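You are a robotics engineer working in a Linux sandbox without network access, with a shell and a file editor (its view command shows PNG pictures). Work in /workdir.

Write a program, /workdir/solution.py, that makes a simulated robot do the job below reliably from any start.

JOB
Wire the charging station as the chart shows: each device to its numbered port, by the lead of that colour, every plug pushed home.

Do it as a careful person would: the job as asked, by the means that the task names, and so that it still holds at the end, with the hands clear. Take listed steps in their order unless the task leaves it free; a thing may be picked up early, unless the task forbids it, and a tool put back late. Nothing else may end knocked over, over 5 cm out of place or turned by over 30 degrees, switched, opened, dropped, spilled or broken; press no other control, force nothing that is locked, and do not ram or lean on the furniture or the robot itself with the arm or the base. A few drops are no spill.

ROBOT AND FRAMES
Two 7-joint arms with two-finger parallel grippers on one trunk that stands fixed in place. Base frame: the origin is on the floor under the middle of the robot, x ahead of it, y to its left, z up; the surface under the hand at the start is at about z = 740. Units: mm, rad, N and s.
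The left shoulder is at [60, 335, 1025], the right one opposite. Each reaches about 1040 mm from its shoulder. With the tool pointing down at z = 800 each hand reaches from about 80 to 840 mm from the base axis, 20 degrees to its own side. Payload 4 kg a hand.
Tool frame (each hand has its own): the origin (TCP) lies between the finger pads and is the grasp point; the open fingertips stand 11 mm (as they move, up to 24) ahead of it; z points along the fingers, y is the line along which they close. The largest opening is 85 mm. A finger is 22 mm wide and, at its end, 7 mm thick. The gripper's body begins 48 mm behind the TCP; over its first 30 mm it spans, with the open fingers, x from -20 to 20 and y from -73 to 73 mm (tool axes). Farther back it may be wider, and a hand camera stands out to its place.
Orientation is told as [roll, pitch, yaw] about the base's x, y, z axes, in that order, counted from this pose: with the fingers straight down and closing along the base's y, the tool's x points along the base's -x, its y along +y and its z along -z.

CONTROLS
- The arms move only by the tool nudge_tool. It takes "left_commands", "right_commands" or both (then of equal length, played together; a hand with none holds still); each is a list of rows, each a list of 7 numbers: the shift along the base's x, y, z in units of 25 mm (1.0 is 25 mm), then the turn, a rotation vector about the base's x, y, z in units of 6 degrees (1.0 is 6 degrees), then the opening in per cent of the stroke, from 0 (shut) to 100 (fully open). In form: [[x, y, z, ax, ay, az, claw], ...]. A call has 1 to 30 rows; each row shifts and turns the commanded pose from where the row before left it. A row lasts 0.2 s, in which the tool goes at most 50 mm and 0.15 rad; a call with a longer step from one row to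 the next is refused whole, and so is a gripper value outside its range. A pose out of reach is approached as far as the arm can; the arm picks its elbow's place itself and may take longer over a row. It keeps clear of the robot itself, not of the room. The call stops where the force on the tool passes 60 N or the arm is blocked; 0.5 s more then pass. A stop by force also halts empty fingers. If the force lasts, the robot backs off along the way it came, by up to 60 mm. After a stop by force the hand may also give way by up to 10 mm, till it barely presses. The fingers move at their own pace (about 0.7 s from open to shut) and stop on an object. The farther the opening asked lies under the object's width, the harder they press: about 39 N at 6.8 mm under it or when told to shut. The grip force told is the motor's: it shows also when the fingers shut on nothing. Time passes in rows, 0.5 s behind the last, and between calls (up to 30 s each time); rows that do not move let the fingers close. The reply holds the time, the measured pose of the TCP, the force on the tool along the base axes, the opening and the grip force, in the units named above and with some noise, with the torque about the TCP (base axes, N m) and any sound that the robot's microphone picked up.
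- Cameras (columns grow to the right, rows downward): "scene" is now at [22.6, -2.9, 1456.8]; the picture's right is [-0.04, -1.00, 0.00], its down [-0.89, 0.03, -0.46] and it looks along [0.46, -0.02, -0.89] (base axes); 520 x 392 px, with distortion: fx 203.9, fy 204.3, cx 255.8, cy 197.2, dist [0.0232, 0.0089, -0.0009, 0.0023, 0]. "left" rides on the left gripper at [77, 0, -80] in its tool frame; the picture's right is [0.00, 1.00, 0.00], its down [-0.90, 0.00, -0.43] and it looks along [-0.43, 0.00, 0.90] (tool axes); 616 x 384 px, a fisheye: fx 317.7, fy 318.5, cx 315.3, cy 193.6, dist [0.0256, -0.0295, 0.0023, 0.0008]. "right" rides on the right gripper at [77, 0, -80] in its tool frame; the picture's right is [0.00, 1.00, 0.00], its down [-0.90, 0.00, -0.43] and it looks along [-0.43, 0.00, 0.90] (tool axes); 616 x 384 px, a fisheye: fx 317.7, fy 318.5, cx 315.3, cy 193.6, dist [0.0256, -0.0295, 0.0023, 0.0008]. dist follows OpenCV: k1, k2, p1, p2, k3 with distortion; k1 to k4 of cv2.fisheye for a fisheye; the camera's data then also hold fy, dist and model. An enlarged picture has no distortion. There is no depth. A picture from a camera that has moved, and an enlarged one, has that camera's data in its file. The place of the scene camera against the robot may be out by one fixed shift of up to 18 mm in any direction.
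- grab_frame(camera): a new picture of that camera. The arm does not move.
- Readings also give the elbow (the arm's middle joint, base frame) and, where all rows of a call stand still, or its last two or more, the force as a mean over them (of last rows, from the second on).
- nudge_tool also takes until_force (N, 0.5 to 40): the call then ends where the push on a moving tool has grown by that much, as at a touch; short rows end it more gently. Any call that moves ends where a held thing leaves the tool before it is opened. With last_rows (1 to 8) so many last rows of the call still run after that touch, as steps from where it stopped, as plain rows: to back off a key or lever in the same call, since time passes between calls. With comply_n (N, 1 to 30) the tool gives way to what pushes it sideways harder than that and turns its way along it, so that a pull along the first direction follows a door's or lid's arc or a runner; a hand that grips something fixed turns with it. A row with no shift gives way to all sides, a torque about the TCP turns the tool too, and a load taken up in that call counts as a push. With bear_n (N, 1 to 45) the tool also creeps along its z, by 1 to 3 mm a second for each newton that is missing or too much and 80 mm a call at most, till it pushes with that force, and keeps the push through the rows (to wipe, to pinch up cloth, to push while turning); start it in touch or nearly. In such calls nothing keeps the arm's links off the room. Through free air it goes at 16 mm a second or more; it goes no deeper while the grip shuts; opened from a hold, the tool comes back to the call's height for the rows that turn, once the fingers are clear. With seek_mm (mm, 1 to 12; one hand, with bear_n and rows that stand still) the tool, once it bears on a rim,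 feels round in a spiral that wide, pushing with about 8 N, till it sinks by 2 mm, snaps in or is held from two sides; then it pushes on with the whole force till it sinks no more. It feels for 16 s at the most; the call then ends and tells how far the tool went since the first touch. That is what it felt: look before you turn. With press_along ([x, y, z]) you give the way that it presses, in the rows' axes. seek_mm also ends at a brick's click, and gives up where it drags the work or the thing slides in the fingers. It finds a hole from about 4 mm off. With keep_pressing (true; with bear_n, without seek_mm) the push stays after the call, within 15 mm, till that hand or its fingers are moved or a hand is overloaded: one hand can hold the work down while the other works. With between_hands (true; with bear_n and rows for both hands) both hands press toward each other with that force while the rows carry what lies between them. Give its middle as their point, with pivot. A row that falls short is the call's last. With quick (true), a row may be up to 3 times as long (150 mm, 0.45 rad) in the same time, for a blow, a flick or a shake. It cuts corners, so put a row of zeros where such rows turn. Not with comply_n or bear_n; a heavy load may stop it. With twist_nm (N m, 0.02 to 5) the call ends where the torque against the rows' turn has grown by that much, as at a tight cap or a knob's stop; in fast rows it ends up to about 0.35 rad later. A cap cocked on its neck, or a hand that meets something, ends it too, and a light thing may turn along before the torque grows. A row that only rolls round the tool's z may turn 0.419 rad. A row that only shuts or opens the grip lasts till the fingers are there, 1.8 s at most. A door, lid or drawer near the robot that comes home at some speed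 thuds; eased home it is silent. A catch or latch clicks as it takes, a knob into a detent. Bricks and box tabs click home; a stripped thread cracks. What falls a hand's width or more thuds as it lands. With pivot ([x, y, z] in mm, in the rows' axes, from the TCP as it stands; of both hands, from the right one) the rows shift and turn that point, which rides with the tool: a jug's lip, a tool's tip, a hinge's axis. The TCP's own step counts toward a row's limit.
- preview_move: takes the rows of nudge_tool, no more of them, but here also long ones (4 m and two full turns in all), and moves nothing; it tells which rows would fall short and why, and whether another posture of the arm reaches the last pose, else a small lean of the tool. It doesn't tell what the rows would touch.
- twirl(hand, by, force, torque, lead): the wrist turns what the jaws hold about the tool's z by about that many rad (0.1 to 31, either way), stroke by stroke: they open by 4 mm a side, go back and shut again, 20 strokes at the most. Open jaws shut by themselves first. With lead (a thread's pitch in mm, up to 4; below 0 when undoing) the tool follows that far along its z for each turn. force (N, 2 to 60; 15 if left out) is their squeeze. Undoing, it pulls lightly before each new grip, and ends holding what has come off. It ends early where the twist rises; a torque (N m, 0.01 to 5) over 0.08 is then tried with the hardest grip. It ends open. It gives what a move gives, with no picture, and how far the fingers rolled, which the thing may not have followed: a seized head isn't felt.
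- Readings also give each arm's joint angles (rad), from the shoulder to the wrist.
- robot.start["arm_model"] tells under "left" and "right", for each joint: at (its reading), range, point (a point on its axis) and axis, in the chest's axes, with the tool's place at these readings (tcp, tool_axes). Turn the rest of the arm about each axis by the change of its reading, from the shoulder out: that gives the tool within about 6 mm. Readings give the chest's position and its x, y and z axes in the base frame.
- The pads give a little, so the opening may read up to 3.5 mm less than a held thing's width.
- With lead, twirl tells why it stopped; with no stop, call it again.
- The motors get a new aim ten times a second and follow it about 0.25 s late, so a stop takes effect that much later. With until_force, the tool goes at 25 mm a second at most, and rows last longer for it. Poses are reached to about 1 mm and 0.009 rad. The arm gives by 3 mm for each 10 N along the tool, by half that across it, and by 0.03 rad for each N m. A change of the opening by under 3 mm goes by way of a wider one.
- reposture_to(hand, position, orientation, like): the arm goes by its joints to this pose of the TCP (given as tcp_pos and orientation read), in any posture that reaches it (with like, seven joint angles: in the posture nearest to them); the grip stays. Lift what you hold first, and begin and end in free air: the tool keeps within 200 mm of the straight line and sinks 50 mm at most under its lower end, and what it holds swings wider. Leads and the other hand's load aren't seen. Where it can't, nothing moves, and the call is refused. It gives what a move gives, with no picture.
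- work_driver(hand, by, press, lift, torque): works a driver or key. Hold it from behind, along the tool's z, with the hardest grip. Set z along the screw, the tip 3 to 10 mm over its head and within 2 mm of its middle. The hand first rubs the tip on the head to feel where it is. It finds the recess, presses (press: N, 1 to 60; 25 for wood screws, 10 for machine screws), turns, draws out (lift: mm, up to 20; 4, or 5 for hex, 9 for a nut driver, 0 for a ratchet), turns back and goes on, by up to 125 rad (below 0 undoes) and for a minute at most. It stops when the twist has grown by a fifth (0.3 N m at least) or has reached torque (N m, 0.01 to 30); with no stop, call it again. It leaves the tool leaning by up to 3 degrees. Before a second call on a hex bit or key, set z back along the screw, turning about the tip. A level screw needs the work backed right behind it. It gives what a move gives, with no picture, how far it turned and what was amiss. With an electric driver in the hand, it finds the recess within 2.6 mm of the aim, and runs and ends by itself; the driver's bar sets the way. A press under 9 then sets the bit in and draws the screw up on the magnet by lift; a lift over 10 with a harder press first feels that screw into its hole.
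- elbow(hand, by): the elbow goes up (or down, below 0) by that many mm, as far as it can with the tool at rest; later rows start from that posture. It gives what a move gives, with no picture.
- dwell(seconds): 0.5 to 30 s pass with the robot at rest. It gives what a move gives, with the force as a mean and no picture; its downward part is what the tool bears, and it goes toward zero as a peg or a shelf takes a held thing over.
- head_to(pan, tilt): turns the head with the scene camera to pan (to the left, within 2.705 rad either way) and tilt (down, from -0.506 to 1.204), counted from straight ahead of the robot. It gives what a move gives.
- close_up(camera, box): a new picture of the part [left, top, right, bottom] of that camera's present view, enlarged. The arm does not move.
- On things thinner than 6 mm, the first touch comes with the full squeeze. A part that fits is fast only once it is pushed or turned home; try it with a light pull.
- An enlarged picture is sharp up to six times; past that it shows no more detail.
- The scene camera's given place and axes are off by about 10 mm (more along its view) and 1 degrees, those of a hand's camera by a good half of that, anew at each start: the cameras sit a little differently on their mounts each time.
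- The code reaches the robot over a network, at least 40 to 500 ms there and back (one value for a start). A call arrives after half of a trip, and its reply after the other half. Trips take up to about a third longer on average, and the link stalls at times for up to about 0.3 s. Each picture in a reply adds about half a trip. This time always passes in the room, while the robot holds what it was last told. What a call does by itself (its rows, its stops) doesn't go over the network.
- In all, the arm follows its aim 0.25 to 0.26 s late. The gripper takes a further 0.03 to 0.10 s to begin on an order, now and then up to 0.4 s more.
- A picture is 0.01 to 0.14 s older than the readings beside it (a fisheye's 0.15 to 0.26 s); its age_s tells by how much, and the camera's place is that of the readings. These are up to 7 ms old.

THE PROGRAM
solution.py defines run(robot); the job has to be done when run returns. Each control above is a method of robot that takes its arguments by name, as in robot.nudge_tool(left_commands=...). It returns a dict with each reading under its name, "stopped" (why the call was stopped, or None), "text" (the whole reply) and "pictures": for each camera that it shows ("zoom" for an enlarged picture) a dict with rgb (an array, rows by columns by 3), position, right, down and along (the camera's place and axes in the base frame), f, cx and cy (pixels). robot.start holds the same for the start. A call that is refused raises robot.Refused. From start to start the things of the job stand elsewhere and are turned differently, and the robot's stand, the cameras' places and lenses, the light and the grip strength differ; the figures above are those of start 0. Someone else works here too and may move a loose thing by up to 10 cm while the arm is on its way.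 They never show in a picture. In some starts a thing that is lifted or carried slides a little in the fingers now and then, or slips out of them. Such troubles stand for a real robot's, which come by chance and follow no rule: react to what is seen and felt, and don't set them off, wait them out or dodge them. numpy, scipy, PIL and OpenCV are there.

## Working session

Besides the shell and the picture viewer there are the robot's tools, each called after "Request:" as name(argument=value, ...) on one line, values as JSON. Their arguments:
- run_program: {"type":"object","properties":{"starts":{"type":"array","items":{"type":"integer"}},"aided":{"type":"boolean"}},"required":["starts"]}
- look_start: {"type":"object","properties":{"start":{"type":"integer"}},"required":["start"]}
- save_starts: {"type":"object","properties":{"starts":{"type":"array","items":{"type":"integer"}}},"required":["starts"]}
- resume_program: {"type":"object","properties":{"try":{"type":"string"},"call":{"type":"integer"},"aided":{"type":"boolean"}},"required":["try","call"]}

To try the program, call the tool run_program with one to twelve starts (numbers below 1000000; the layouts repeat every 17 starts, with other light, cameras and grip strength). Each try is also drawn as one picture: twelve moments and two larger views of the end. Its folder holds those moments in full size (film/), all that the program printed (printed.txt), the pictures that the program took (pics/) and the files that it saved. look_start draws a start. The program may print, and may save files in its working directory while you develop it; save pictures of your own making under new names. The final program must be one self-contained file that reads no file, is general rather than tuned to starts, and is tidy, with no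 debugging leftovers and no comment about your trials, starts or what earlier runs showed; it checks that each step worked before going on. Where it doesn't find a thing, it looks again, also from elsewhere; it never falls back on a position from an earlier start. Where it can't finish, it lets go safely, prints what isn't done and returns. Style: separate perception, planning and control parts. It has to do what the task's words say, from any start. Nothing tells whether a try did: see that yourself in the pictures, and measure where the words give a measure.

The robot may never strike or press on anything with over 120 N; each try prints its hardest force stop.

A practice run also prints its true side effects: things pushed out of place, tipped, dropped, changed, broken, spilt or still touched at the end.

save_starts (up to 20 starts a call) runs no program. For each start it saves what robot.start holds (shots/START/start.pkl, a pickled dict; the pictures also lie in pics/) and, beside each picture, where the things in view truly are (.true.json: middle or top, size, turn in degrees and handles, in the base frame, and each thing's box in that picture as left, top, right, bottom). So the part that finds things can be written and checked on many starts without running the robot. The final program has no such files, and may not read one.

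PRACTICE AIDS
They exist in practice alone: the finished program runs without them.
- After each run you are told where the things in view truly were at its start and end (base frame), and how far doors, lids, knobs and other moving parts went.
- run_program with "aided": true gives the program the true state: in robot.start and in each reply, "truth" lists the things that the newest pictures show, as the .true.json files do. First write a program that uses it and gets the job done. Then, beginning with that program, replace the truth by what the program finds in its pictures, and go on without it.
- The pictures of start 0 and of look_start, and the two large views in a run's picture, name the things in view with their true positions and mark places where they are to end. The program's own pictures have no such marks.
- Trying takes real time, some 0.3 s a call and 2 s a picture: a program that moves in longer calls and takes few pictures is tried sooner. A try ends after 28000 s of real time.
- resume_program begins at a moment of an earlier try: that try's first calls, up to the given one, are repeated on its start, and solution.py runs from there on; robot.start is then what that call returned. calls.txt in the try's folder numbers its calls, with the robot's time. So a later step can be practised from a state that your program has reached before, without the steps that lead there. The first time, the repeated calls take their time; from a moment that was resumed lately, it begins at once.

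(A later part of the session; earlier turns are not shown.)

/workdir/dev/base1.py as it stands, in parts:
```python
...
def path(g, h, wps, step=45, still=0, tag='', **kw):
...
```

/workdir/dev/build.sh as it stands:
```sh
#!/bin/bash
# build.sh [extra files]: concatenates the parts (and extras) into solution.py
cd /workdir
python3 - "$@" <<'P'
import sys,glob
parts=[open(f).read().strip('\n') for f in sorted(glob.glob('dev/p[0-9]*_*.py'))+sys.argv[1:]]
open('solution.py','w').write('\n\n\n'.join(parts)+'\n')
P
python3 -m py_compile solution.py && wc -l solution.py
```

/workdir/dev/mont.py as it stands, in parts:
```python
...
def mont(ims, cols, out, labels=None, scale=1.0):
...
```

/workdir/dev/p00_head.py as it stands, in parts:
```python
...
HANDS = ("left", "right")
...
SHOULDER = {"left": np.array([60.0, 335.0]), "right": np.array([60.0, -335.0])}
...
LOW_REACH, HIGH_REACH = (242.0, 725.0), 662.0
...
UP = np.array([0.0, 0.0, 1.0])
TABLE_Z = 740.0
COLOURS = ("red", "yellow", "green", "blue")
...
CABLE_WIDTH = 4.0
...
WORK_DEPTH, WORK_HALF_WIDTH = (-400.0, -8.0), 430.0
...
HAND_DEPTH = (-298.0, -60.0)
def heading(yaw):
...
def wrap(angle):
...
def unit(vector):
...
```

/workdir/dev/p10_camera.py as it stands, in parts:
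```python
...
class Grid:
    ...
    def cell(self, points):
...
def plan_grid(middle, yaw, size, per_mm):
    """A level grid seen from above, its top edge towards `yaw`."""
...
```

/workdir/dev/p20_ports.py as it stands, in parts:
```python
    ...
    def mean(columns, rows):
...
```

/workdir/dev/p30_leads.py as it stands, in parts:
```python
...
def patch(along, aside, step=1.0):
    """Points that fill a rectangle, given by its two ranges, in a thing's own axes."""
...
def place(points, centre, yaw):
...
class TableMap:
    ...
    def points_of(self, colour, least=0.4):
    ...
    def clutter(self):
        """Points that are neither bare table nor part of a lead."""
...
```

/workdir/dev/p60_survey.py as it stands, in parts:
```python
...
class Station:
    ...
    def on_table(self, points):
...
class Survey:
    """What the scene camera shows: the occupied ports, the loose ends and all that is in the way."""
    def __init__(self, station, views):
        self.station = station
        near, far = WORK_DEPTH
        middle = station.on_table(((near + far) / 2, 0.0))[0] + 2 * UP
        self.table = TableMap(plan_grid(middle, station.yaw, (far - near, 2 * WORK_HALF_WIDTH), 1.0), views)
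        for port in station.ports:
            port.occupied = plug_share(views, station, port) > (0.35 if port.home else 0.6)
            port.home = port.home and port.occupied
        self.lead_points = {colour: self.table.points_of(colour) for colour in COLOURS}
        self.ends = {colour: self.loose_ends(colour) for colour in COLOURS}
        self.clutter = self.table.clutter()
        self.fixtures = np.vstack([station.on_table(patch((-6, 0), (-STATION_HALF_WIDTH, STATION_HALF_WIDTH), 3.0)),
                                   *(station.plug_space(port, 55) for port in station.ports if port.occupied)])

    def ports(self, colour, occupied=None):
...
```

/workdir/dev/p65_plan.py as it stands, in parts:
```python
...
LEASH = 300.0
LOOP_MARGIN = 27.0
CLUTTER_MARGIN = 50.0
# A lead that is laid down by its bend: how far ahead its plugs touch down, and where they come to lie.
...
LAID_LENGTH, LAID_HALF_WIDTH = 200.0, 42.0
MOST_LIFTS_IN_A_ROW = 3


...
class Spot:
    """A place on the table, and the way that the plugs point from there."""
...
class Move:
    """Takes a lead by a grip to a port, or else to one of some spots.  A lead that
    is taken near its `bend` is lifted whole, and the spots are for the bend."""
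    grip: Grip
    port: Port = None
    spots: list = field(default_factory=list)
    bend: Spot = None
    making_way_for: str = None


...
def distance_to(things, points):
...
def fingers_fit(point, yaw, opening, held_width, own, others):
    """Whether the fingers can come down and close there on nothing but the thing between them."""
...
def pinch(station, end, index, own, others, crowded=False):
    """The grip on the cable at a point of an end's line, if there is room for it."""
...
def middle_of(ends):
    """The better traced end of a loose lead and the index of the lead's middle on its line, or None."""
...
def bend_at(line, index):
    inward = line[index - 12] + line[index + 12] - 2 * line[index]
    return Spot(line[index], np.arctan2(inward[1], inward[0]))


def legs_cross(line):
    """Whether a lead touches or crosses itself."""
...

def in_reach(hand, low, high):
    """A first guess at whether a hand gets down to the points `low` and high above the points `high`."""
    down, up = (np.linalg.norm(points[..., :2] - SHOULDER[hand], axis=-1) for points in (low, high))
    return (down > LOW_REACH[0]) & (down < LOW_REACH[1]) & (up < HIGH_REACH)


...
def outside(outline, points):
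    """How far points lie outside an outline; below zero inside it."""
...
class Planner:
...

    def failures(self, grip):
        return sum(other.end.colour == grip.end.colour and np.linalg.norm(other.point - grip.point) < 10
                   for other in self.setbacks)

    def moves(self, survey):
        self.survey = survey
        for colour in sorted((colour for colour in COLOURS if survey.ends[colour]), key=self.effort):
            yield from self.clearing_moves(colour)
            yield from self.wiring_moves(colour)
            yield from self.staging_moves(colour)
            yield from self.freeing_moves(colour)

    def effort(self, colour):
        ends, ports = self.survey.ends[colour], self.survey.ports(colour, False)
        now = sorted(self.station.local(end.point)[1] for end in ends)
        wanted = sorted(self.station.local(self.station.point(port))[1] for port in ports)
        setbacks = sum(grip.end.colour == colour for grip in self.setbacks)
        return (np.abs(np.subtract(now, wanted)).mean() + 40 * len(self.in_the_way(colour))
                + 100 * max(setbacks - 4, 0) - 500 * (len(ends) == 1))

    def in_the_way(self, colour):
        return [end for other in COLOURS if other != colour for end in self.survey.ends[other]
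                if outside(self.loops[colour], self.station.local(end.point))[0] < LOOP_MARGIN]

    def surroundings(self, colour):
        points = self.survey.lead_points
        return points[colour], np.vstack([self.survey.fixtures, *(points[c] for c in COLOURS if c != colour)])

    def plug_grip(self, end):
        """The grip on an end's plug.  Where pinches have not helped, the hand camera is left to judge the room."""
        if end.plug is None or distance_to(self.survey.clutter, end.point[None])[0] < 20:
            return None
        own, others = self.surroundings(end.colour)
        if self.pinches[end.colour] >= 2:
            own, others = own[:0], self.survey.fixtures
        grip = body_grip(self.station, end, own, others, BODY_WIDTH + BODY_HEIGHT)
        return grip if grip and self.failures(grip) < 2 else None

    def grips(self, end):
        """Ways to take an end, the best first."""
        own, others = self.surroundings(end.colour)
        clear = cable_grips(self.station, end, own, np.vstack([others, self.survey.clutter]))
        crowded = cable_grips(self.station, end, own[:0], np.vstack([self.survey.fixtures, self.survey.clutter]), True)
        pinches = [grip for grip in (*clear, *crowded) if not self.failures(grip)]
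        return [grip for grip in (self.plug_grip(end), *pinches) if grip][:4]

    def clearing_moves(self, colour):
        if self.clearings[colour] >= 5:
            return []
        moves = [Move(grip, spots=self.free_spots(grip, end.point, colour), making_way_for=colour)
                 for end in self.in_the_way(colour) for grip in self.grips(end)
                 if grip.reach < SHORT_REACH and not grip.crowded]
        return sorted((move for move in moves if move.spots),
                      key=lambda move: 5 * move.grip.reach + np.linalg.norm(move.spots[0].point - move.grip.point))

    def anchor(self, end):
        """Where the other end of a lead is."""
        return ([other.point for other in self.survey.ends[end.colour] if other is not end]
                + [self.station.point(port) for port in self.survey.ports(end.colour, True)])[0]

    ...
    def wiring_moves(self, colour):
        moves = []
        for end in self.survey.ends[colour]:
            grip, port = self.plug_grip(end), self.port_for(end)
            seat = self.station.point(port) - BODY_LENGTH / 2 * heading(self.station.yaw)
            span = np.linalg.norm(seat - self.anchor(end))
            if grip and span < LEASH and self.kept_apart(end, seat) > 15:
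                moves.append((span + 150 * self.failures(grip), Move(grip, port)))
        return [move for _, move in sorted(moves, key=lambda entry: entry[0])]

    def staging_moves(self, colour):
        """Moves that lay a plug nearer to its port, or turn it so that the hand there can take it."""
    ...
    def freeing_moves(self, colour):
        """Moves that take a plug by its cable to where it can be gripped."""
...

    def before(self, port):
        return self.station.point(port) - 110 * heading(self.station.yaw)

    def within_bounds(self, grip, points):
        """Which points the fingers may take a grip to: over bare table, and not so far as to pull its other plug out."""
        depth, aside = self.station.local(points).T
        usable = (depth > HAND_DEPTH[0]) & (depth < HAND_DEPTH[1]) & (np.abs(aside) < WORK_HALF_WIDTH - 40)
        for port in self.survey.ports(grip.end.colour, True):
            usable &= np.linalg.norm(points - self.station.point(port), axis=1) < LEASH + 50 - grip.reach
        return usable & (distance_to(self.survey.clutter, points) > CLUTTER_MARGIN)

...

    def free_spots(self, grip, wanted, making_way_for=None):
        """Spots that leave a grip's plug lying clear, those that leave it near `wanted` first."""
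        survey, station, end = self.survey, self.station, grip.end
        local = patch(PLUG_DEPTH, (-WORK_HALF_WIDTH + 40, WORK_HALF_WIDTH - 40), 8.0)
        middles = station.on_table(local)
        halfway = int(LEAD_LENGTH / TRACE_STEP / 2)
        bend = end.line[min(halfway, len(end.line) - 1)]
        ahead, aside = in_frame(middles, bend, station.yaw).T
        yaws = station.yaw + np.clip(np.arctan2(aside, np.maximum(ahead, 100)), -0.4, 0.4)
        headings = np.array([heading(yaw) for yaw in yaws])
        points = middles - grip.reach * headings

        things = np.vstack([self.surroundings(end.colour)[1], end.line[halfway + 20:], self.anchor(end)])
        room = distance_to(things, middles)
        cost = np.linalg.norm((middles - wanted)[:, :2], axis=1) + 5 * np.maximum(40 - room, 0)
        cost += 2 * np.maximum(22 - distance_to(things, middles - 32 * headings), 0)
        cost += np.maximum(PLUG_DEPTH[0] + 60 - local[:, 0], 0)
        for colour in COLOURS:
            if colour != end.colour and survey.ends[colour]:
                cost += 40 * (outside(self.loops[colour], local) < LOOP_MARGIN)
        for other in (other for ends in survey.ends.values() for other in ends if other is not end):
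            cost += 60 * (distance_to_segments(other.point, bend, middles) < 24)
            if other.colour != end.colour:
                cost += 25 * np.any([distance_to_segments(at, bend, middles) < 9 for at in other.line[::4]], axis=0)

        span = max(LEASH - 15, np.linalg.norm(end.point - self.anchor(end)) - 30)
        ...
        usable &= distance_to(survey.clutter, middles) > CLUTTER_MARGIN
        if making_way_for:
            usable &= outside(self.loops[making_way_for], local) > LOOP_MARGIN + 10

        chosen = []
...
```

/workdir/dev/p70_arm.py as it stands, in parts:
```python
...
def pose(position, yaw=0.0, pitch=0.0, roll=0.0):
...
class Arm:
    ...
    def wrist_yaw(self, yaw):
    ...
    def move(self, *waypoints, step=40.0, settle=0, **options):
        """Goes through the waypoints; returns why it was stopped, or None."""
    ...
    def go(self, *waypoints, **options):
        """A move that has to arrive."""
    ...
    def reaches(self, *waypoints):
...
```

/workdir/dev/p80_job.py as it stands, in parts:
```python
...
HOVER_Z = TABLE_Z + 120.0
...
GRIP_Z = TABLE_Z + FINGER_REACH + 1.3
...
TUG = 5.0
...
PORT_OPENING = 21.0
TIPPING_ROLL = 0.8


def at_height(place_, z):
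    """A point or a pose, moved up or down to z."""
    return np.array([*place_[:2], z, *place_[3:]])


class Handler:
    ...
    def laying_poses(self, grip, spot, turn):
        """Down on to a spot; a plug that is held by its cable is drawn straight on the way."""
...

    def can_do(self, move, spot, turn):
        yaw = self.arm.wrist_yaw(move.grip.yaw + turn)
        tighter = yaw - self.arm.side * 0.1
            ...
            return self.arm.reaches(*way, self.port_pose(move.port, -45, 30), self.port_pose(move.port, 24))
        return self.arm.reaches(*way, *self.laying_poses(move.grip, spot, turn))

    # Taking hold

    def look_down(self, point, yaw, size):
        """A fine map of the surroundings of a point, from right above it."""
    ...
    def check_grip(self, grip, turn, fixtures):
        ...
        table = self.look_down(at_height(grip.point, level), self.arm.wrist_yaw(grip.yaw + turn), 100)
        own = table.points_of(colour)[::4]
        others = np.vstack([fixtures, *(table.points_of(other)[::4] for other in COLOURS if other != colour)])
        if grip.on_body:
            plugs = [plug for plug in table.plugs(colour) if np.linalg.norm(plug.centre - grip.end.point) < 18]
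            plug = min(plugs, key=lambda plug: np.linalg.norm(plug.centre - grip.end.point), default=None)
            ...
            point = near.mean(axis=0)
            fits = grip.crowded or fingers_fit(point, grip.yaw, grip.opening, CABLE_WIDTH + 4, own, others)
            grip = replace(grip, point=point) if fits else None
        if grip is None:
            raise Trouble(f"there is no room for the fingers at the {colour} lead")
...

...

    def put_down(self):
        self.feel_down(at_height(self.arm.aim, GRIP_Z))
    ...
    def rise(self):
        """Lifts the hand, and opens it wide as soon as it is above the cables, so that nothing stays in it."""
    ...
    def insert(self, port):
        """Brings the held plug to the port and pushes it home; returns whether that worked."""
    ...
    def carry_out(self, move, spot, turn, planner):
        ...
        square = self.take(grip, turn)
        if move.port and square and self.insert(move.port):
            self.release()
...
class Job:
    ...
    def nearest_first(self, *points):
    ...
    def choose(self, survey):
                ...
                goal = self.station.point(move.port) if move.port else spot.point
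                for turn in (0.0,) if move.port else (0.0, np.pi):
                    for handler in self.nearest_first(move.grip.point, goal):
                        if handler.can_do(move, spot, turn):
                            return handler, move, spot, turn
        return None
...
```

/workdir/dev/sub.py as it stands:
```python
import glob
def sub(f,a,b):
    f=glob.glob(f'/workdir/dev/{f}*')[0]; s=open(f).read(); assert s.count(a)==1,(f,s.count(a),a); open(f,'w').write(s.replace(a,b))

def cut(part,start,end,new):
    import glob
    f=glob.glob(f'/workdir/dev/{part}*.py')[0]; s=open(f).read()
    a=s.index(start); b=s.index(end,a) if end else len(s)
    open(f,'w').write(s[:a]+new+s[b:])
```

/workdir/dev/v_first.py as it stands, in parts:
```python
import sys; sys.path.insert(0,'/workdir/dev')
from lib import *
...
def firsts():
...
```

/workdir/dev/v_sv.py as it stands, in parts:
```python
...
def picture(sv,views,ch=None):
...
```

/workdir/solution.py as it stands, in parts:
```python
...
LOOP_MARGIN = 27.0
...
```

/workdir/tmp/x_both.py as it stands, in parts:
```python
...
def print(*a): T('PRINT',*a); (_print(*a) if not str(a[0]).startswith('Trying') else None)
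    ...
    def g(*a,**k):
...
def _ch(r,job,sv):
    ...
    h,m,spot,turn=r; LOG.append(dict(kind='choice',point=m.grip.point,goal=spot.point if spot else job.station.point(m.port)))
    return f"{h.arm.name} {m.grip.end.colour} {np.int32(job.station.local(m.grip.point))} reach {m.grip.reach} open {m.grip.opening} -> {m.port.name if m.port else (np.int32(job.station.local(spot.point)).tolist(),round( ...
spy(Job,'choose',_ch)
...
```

```bash
cd /workdir; cat > tmp/e.py <<'E'
import sys; sys.path.insert(0,'/workdir/dev')
from sub import *
sub('p60','''        self.clutter = self.table.clutter()
''','''        clutter = self.table.clutter()
        self.clutter = clutter[station.local(clutter)[:, 0] > HAND_DEPTH[0]]
''')
sub('p65','LOOP_MARGIN = 27.0\n','')
sub('p65','MOST_LIFTS_IN_A_ROW = 3\n','MOST_LIFTS = 6\n')
sub('p65','    making_way_for: str = None\n','')
sub('p65','line[index - 12] + line[index + 12]','line[index - 18] + line[index + 18]')
cut('p65','def in_reach(','    def failures(','''def reach_from(hand, points):
    return np.linalg.norm(points[..., :2] - SHOULDER[hand], axis=-1)


def reaches_down(hand, points):
    return (reach_from(hand, points) > LOW_REACH[0]) & (reach_from(hand, points) < LOW_REACH[1])


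def spread(cost, usable, points, apart, most):
    """The indices of the cheapest usable points that lie some way apart."""
    chosen, usable = [], usable.copy()
    while usable.any() and len(chosen) < most:
        chosen.append(int(np.argmin(np.where(usable, cost, np.inf))))
        usable &= np.linalg.norm(points - points[chosen[-1]], axis=1) > apart
    return chosen


class Planner:
    """Proposes moves, best first.

    The leads whose ports lie widest apart go first, so that the others can be
    laid down between their legs.  A lead that is far from its ports, or that may
    be caught in another, is first lifted out by its bend and laid on top, before
    its ports.  Where that cannot be done, its plugs go in stages, and a plug
    that cannot be gripped is drawn clear by its cable.  No plug passes its
    mate, which would twist the lead."""

    def __init__(self, station):
        self.station = station
        self.lifts = dict.fromkeys(COLOURS, 0)
        self.pinches = dict.fromkeys(COLOURS, 0)
        self.setbacks = []
        self.on_top = self.awkward = self.survey = None

    def note(self, move, worked):
        colour = move.grip.end.colour
        self.pinches[colour] = 0 if move.grip.on_body or move.bend else self.pinches[colour] + 1
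        self.lifts[colour] += move.bend is not None
        self.on_top = colour if worked and move.bend or colour == self.on_top else None
        self.awkward = colour if move.port and not worked else None
        if not worked:
            self.setbacks.append(move.grip)

''')
cut('p65','    def moves(self','    def surroundings(','''    def moves(self, survey):
        self.survey = survey
        for colour in sorted((colour for colour in COLOURS if survey.ends[colour]), key=self.effort):
            if not self.lies_well(colour):
                for lead in (colour, *self.neighbours(colour)):
                    yield from self.lifting_moves(lead)
            yield from self.wiring_moves(colour)
            yield from self.staging_moves(colour)
            yield from self.freeing_moves(colour)

    def effort(self, colour):
        first, last = self.survey.ports(colour)
        in_the_way = sum(distance_to(self.survey.lead_points[other], self.landing(colour)[None])[0] < 70
                         for other in self.loose_besides(colour))
        troubles = sum(grip.end.colour == colour for grip in self.setbacks) + self.lifts[colour]
        return (0.5 * self.way(colour) + 60 * in_the_way - 3 * np.linalg.norm(first.offset - last.offset)
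                + 150 * max(troubles - 4, 0) - 1000 * (len(self.survey.ends[colour]) == 1))

    def loose_besides(self, colour):
        return [other for other in COLOURS if other != colour and self.survey.ends[other]]

    def before(self, port):
        return self.station.point(port) - 110 * heading(self.station.yaw)

    def landing(self, colour):
        """Where the middle between a lead's plugs had best lie."""
        return np.mean([self.before(port) for port in self.survey.ports(colour)], axis=0)

    def way(self, colour):
        middle = np.mean([end.point for end in self.survey.ends[colour]], axis=0)
        return np.linalg.norm((middle - self.landing(colour))[:2])

    def neighbours(self, colour):
        """The other leads that touch a lead or lie close to its loose plugs."""
        points = self.survey.lead_points
        plugs = np.array([end.point for end in self.survey.ends[colour]])
        return [other for other in COLOURS if other != colour
                and (distance_to(points[other], points[colour][::5]).min() < 5
                     or distance_to(points[other], plugs).min() < 22)]

    def lies_well(self, colour):
        """Whether a lead can be wired from where it lies."""
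        ends = self.survey.ends[colour]
        if not all(self.plug_grip(end) for end in ends):
            return False
        return len(ends) == 1 or (
            all(np.cos(end.plug.yaw - self.station.yaw) > 0.6 for end in ends) and self.way(colour) < 115
            and not legs_cross(ends[0].line) and colour != self.awkward
            and (colour == self.on_top or not self.neighbours(colour)))

''')
cut('p65','    def clearing_moves(','    def anchor(','''    def lifting_moves(self, colour):
        """Moves that lift a lead by its bend and lay it down before its ports."""
        ends = self.survey.ends[colour]
        found = len(ends) == 2 and self.lifts[colour] < MOST_LIFTS and middle_of(ends)
        if not found:
            return
        end, middle = found
        own, others = self.surroundings(colour)
        others, tried = np.vstack([others, self.survey.clutter]), []
        for index in sorted(range(middle - 12, middle + 13), key=lambda index: abs(index - middle)):
            grip = pinch(self.station, end, index, own, others)
            hands = [hand for hand in HANDS if grip and reaches_down(hand, grip.point)]
            if hands and not self.failures(grip) and all(abs(index - other) > 3 for other in tried):
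                tried.append(index)
                yield Move(grip, spots=self.landing_spots(colour, hands), bend=bend_at(end.line, middle))

    def landing_spots(self, colour, hands):
        """Spots for a lead's bend that leave its plugs clear and near their ports, and other leads free."""
        survey, station = self.survey, self.station
        local = patch((HAND_DEPTH[0] + 2, -190), (-WORK_HALF_WIDTH + 90, WORK_HALF_WIDTH - 90), 8.0)
        turns = np.repeat(np.linspace(-0.9, 0.9, 13), len(local))
        bends = station.on_table(np.tile(local, (13, 1)))
        forward, leftward = (np.array([axis(station.yaw + turn) for turn in turns]) for axis in (heading, across))
        middles, touch_downs = bends + LAID_LENGTH * forward, bends + TOUCH_DOWN * forward
        usable = np.any([reaches_down(hand, bends) & (reach_from(hand, touch_downs) < HIGH_REACH)
                         for hand in hands], axis=0) & (station.local(touch_downs)[:, 0] < -30)

        things = self.surroundings(colour)[1]
        loose = np.vstack([things[:0], *(survey.lead_points[other] for other in self.loose_besides(colour))])
        cost = np.linalg.norm((middles - self.landing(colour))[:, :2], axis=1) + 60 * np.abs(turns)
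        cost += 3 * np.maximum(30 - distance_to(things, bends), 0)
        for side in (-LAID_HALF_WIDTH * leftward, LAID_HALF_WIDTH * leftward):
            room = distance_to(things, middles + side)
            cost += 6 * np.maximum(36 - room, 0)
            usable &= room > 18
            for ahead in np.linspace(25, TOUCH_DOWN, 6):
                leg = bends + ahead * forward + side
                usable &= distance_to(survey.clutter, leg) > 25
                cost += 6 * (distance_to(loose, leg) < 25)
        return [Spot(bends[index], station.yaw + turns[index])
                for index in spread(cost, usable, np.hstack([bends, touch_downs]), 40, 6)]

''')
sub('p65','''    def before(self, port):
        return self.station.point(port) - 110 * heading(self.station.yaw)

    def within_bounds''','''    def within_bounds''')
sub('p65','def free_spots(self, grip, wanted, making_way_for=None):','def free_spots(self, grip, wanted):')
sub('p65','''        for colour in COLOURS:
            if colour != end.colour and survey.ends[colour]:
                cost += 40 * (outside(self.loops[colour], local) < LOOP_MARGIN)
''','')
cut('p65','        if making_way_for:\n',None,'''        return [Spot(points[index], yaws[index]) for index in spread(cost, usable, points, 45, 6)]
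''')
sub('p65','''                moves.append((span + 150 * self.failures(grip), Move(grip, port)))''',
'''                room = distance_to(self.surroundings(colour)[1], end.point[None])[0]
                moves.append((span + 2 * min(room, 50) + 150 * self.failures(grip), Move(grip, port)))''')

# handler
sub('p80','''TIPPING_ROLL = 0.8
''','''TIPPING_ROLL = 0.8
# A lead held by its bend: the rise at which it hangs free, the way up as (share of the shift, rise),
# and the way down as (distance ahead of its spot, rise).
HANGING = 255.0
WAY_UP = ((0.0, 20), (0.27, 110), (0.82, 220))
WAY_DOWN = ((TOUCH_DOWN, 230), (200, 208), (130, 185), (70, 140), (25, 80), (3, 30), (0, 9))
''')
sub('p80','''    def can_do(self, move, spot, turn):
''','''    def overhead(self, spot):
        """A point over the legs of a lead whose bend is at a spot, drawn in to where the hand gets high up."""
        shoulder = np.append(SHOULDER[self.arm.name], spot.point[2])
        away = spot.point + 110 * heading(spot.yaw) - shoulder
        return shoulder + unit(away) * min(np.linalg.norm(away), HIGH_REACH - 20)

    def flight(self, point, yaw, bend, spot):
        """The poses that lift a lead which is held at a point near its bend, and those that lay it down on a spot."""
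        turn, off_middle = wrap(spot.yaw - bend.yaw), (point - bend.point) * [1, 1, 0]
        goal = spot.point + Rotation.from_rotvec(turn * UP).apply(off_middle)
        top, shift = HANGING + np.linalg.norm(off_middle), self.overhead(bend) - point
        up = [(point + share * shift, rise) for share, rise in (*WAY_UP, (1.0, top))]
        down = [(self.overhead(spot), top)]
        down += [(goal + ahead * heading(spot.yaw), rise) for ahead, rise in ((TOUCH_DOWN, top), *WAY_DOWN)]
        return [[pose(at_height(at, GRIP_Z + rise), course) for at, rise in way]
                for way, course in ((up, yaw), (down, yaw + turn))]

    def turns(self, move):
        """The turns of the hand against a grip that suit a move, the easiest for the wrist first."""
        return sorted((0.0,) if move.port else (0.0, np.pi),
                      key=lambda turn: abs(self.arm.wrist_yaw(move.grip.yaw + turn) - self.arm.side))

    def can_do(self, move, spot, turn):
''')
sub('p80','''        return self.arm.reaches(*way, *self.laying_poses(move.grip, spot, turn))

    # Taking''','''        if move.bend:
            up, down = self.flight(move.grip.point, yaw, move.bend, spot)
            return self.arm.reaches(*way[:2], *up, *down, at_height(down[-1], GRIP_Z - 5))
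        return self.arm.reaches(*way, *self.laying_poses(move.grip, spot, turn))

    # Taking''')
cut('p80','''        own = table.points_of(colour)[::4]''','''        if grip.on_body:
            plugs''','''        points = {other: table.points_of(other, 0.4 if grip.on_body else 0.6)[::4] for other in COLOURS}
        own, others = points.pop(colour), np.vstack([fixtures, *points.values()])
''')
sub('p80','''            fits = grip.crowded or fingers_fit(point, grip.yaw, grip.opening, CABLE_WIDTH + 4, own, others)
            grip = replace(grip, point=point) if fits else None
''','''            grip = next((replace(grip, point=point, opening=opening) for opening in CABLE_OPENINGS
                         if fingers_fit(point, grip.yaw, opening, CABLE_WIDTH + 6, own, others)),
                        replace(grip, point=point) if grip.crowded else None)
''')
sub('p80','''    def put_down(self):''','''    def lift_over(self, grip, bend, spot):
        """Lifts a lead by its bend till it hangs free, and lays it out straight."""
        up, down = self.flight(grip.point, self.arm.aim[5], bend, spot)
        self.arm.go(*up, step=20, until_force=TUG)
        self.arm.go(*down[:2], step=25, settle=4)
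        self.arm.go(*down[2:], step=18)
        self.put_down()
        self.leave(grip.end.colour)

    def leave(self, colour):
        """Rises from a bend that was laid down.  A narrow loop may cling to a finger; then that turns edgeways."""
        arm, laid = self.arm, self.arm.aim
        point = at_height(laid[:3], TABLE_Z + CABLE_WIDTH / 2)
        for turn in (1.4, -1.4, 0.0):
            self.rise()
            if distance_to(self.look_down(point, laid[5], 80).points_of(colour, 0.6), point[None])[0] < 20:
                return
            low = at_height(laid, GRIP_Z + 10)
            turned = pose(low[:3], laid[5] + turn)
            if arm.reaches(low, turned):
                arm.go(at_height(laid, HOVER_Z), low, turned, step=20, until_force=TUG)

    def put_down(self):''')
sub('p80','''        if move.port and square and self.insert''','''        if move.bend:
            self.lift_over(grip, move.bend, spot)
            return True
        if move.port and square and self.insert''')
sub('p80','''                for turn in (0.0,) if move.port else (0.0, np.pi):
                    for handler in self.nearest_first(move.grip.point, goal):
''','''                for handler in self.nearest_first(move.grip.point, goal):
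                    for turn in handler.turns(move):
''')
sub('x_trace',''' for {m.making_way_for}{''','''{' LIFT' if m.bend else ''}{''')
E
python3 tmp/e.py; cat > dev/t_first.py <<'E'
import sys,time; sys.path.insert(0,'/workdir/dev')
from lib import *
from v_first import firsts
from v_sv import picture
ims=[];lab=[]
for k,d,(e,st,views,ch) in firsts():
    sv=Survey(st,views); P=Planner(st); t=time.time(); m=next(P.moves(sv)); t=time.time()-t
    im=picture(sv,views); g=plan_grid(st.on_table((-160,0))[0]+2*UP,st.yaw,(400,900),1.0)
    px=lambda p: tuple(int(x) for x in g.cell(p)[::-1])
    out=[]
    for c,col in zip(COLOURS,((0,0,255),(0,255,255),(0,255,0),(255,80,0))):
        mv=next(P.lifting_moves(c),None); ok=P.lies_well(c)
        out.append(f"{c[0]} {'OK' if ok else '--'} {P.effort(c):.0f} "+(f"off {np.linalg.norm(mv.grip.point-mv.bend.point):.0f} n{len(mv.spots)}" if mv else 'nogrip'))
        if mv: cv2.circle(im,px(mv.grip.point),6,col,2)
        if mv and mv.spots and not ok and c==m.grip.end.colour:
            s=mv.spots[0]; q=place(np.array([[212,-42],[30,-42],[0,0],[30,42],[212,42.]]),s.point,s.yaw)
            cv2.polylines(im,[np.int32([px(p) for p in q])],False,col,1,cv2.LINE_AA)
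    print(k,f'{t:.2f}',m.grip.end.colour,'lift' if m.bend else m.port and m.port.name,' | '.join(out))
    ims.append(im); lab.append(str(k))
mont(ims,3,'/workdir/tmp/a.png',lab,0.62)
E
python3 dev/t_first.py
```

```text
0 0.62 green lift r -- -532 off 0 n6 | y -- -19 off 0 n6 | g -- -569 off 0 n6 | b -- 39 off 0 n6
1 0.67 green lift r -- -543 off 39 n6 | y -- -36 off 0 n6 | g -- -620 off 0 n6 | b -- 53 off 0 n6
2 0.03 red the charger's port 2 r OK -581 off 0 n6 | y -- 39 off 0 n6 | g OK -537 off 0 n6 | b -- -53 off 0 n6
3 0.03 red the charger's port 2 r OK -560 off 0 n6 | y -- 35 off 0 n6 | g OK -540 off 0 n6 | b -- -40 off 12 n6
4 0.02 green the charger's port 3 r -- -553 off 0 n6 | y -- 5 off 0 n6 | g OK -557 off 0 n6 | b -- 28 off 0 n6
5 0.78 green lift r -- -563 off 0 n6 | y -- -81 off 0 n6 | g -- -639 off 4 n6 | b -- 42 off 0 n6
6 0.03 green device 4 from the left r OK -563 off 0 n6 | y -- -33 off 0 n6 | g OK -625 off 0 n6 | b -- 38 off 0 n6
7 0.03 green the charger's port 3 r OK -554 off 0 n6 | y -- 34 off 0 n6 | g OK -569 off 0 n6 | b -- -47 off 0 n6
8 0.03 red the charger's port 2 r OK -566 off 0 n6 | y -- -31 off 0 n6 | g OK -559 off 0 n6 | b -- -35 off 0 n6
9 0.58 red lift r -- -632 off 20 n6 | y -- 53 off 0 n6 | g -- -529 off 0 n6 | b -- 73 off 0 n6
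10 0.59 yellow lift r -- -573 nogrip | y -- -30 off 23 n6 | g -- -513 off 0 n6 | b -- 8 off 0 n6
11 0.03 green the charger's port 3 r OK -541 off 0 n6 | y -- -44 off 0 n6 | g OK -559 off 0 n6 | b -- 26 off 0 n6
12 0.58 red lift r -- -564 off 0 n6 | y -- -20 off 0 n6 | g -- -516 off 0 n6 | b -- 16 off 0 n6
13 0.61 green lift r -- -544 off 43 n6 | y -- 4 off 0 n6 | g -- -567 off 12 n6 | b -- 43 off 0 n6
14 0.65 green lift r OK -556 off 0 n6 | y -- 7 off 0 n6 | g -- -567 off 0 n6 | b -- 22 off 0 n6
```

View /workdir/tmp/a.png

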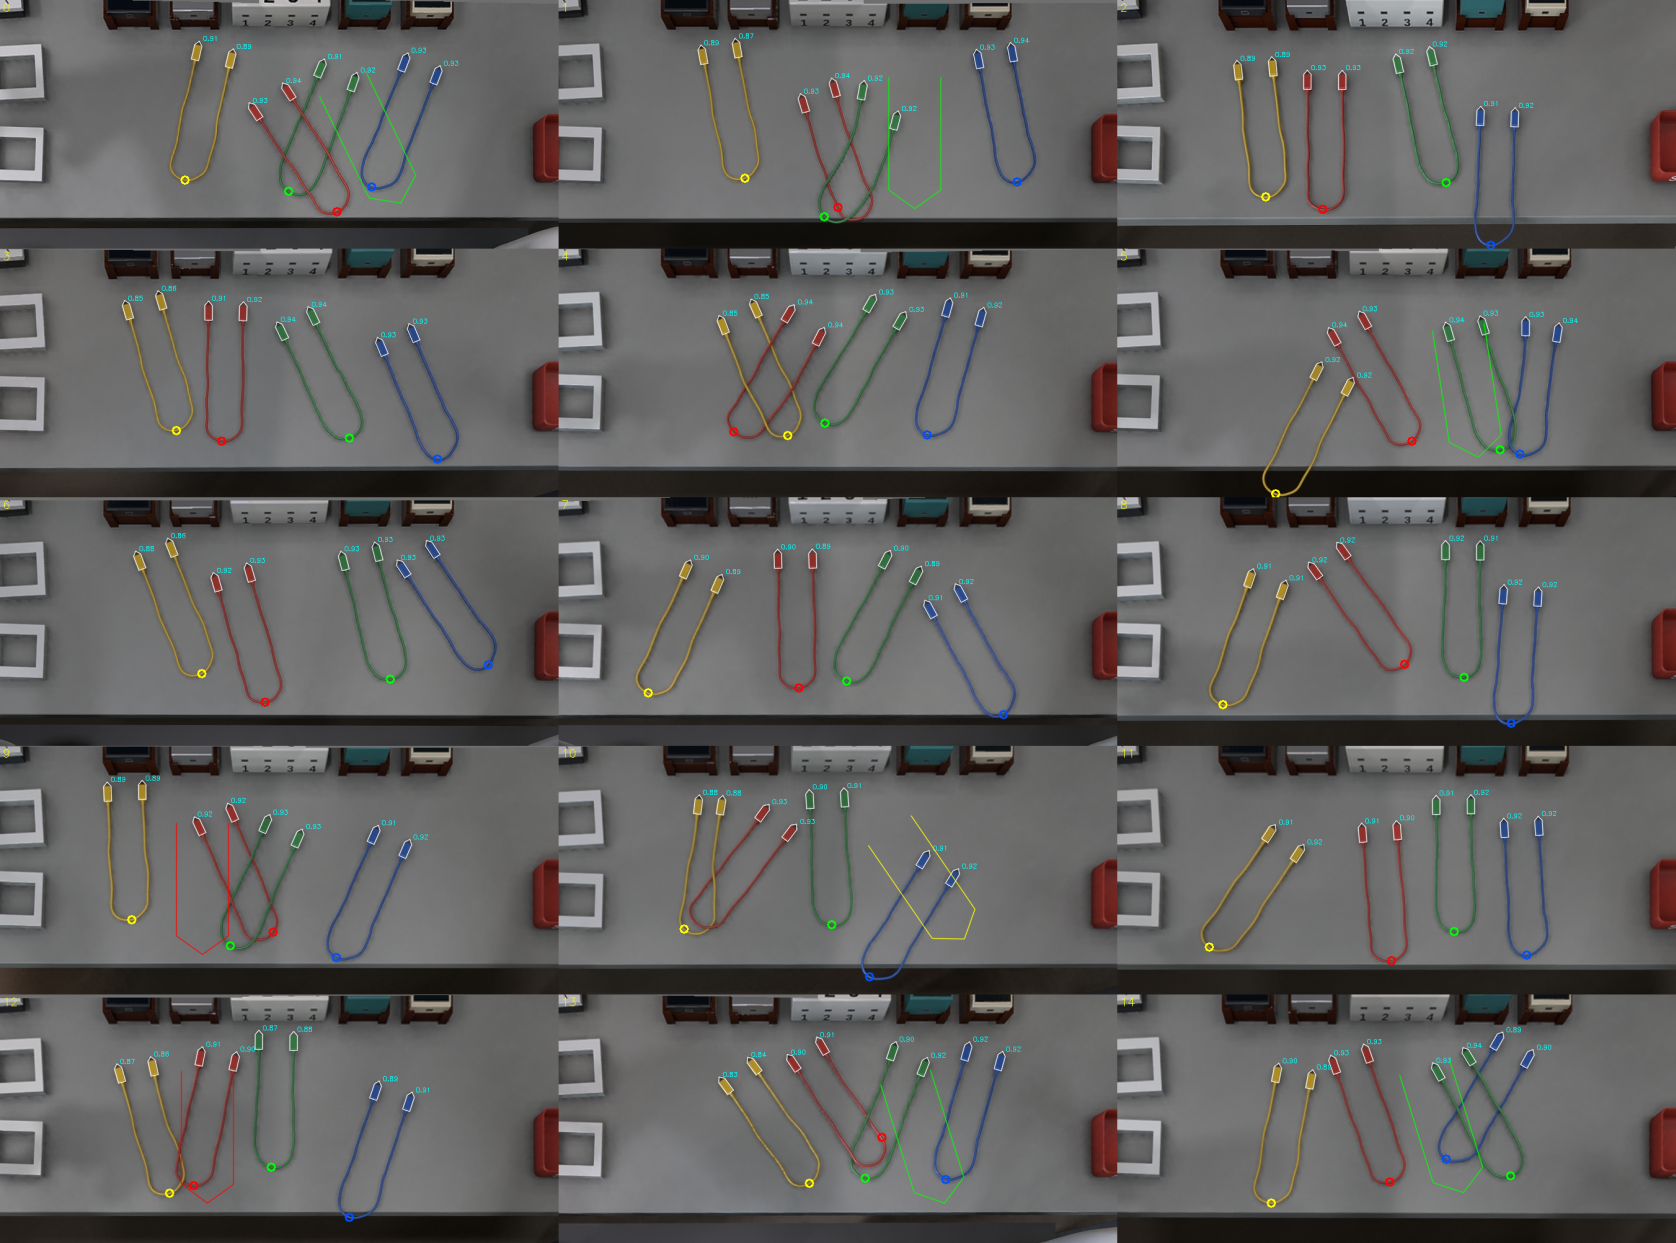

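```bash
cd /workdir; dev/build.sh dev/x_trace.py
```

```text
1875 solution.py
```

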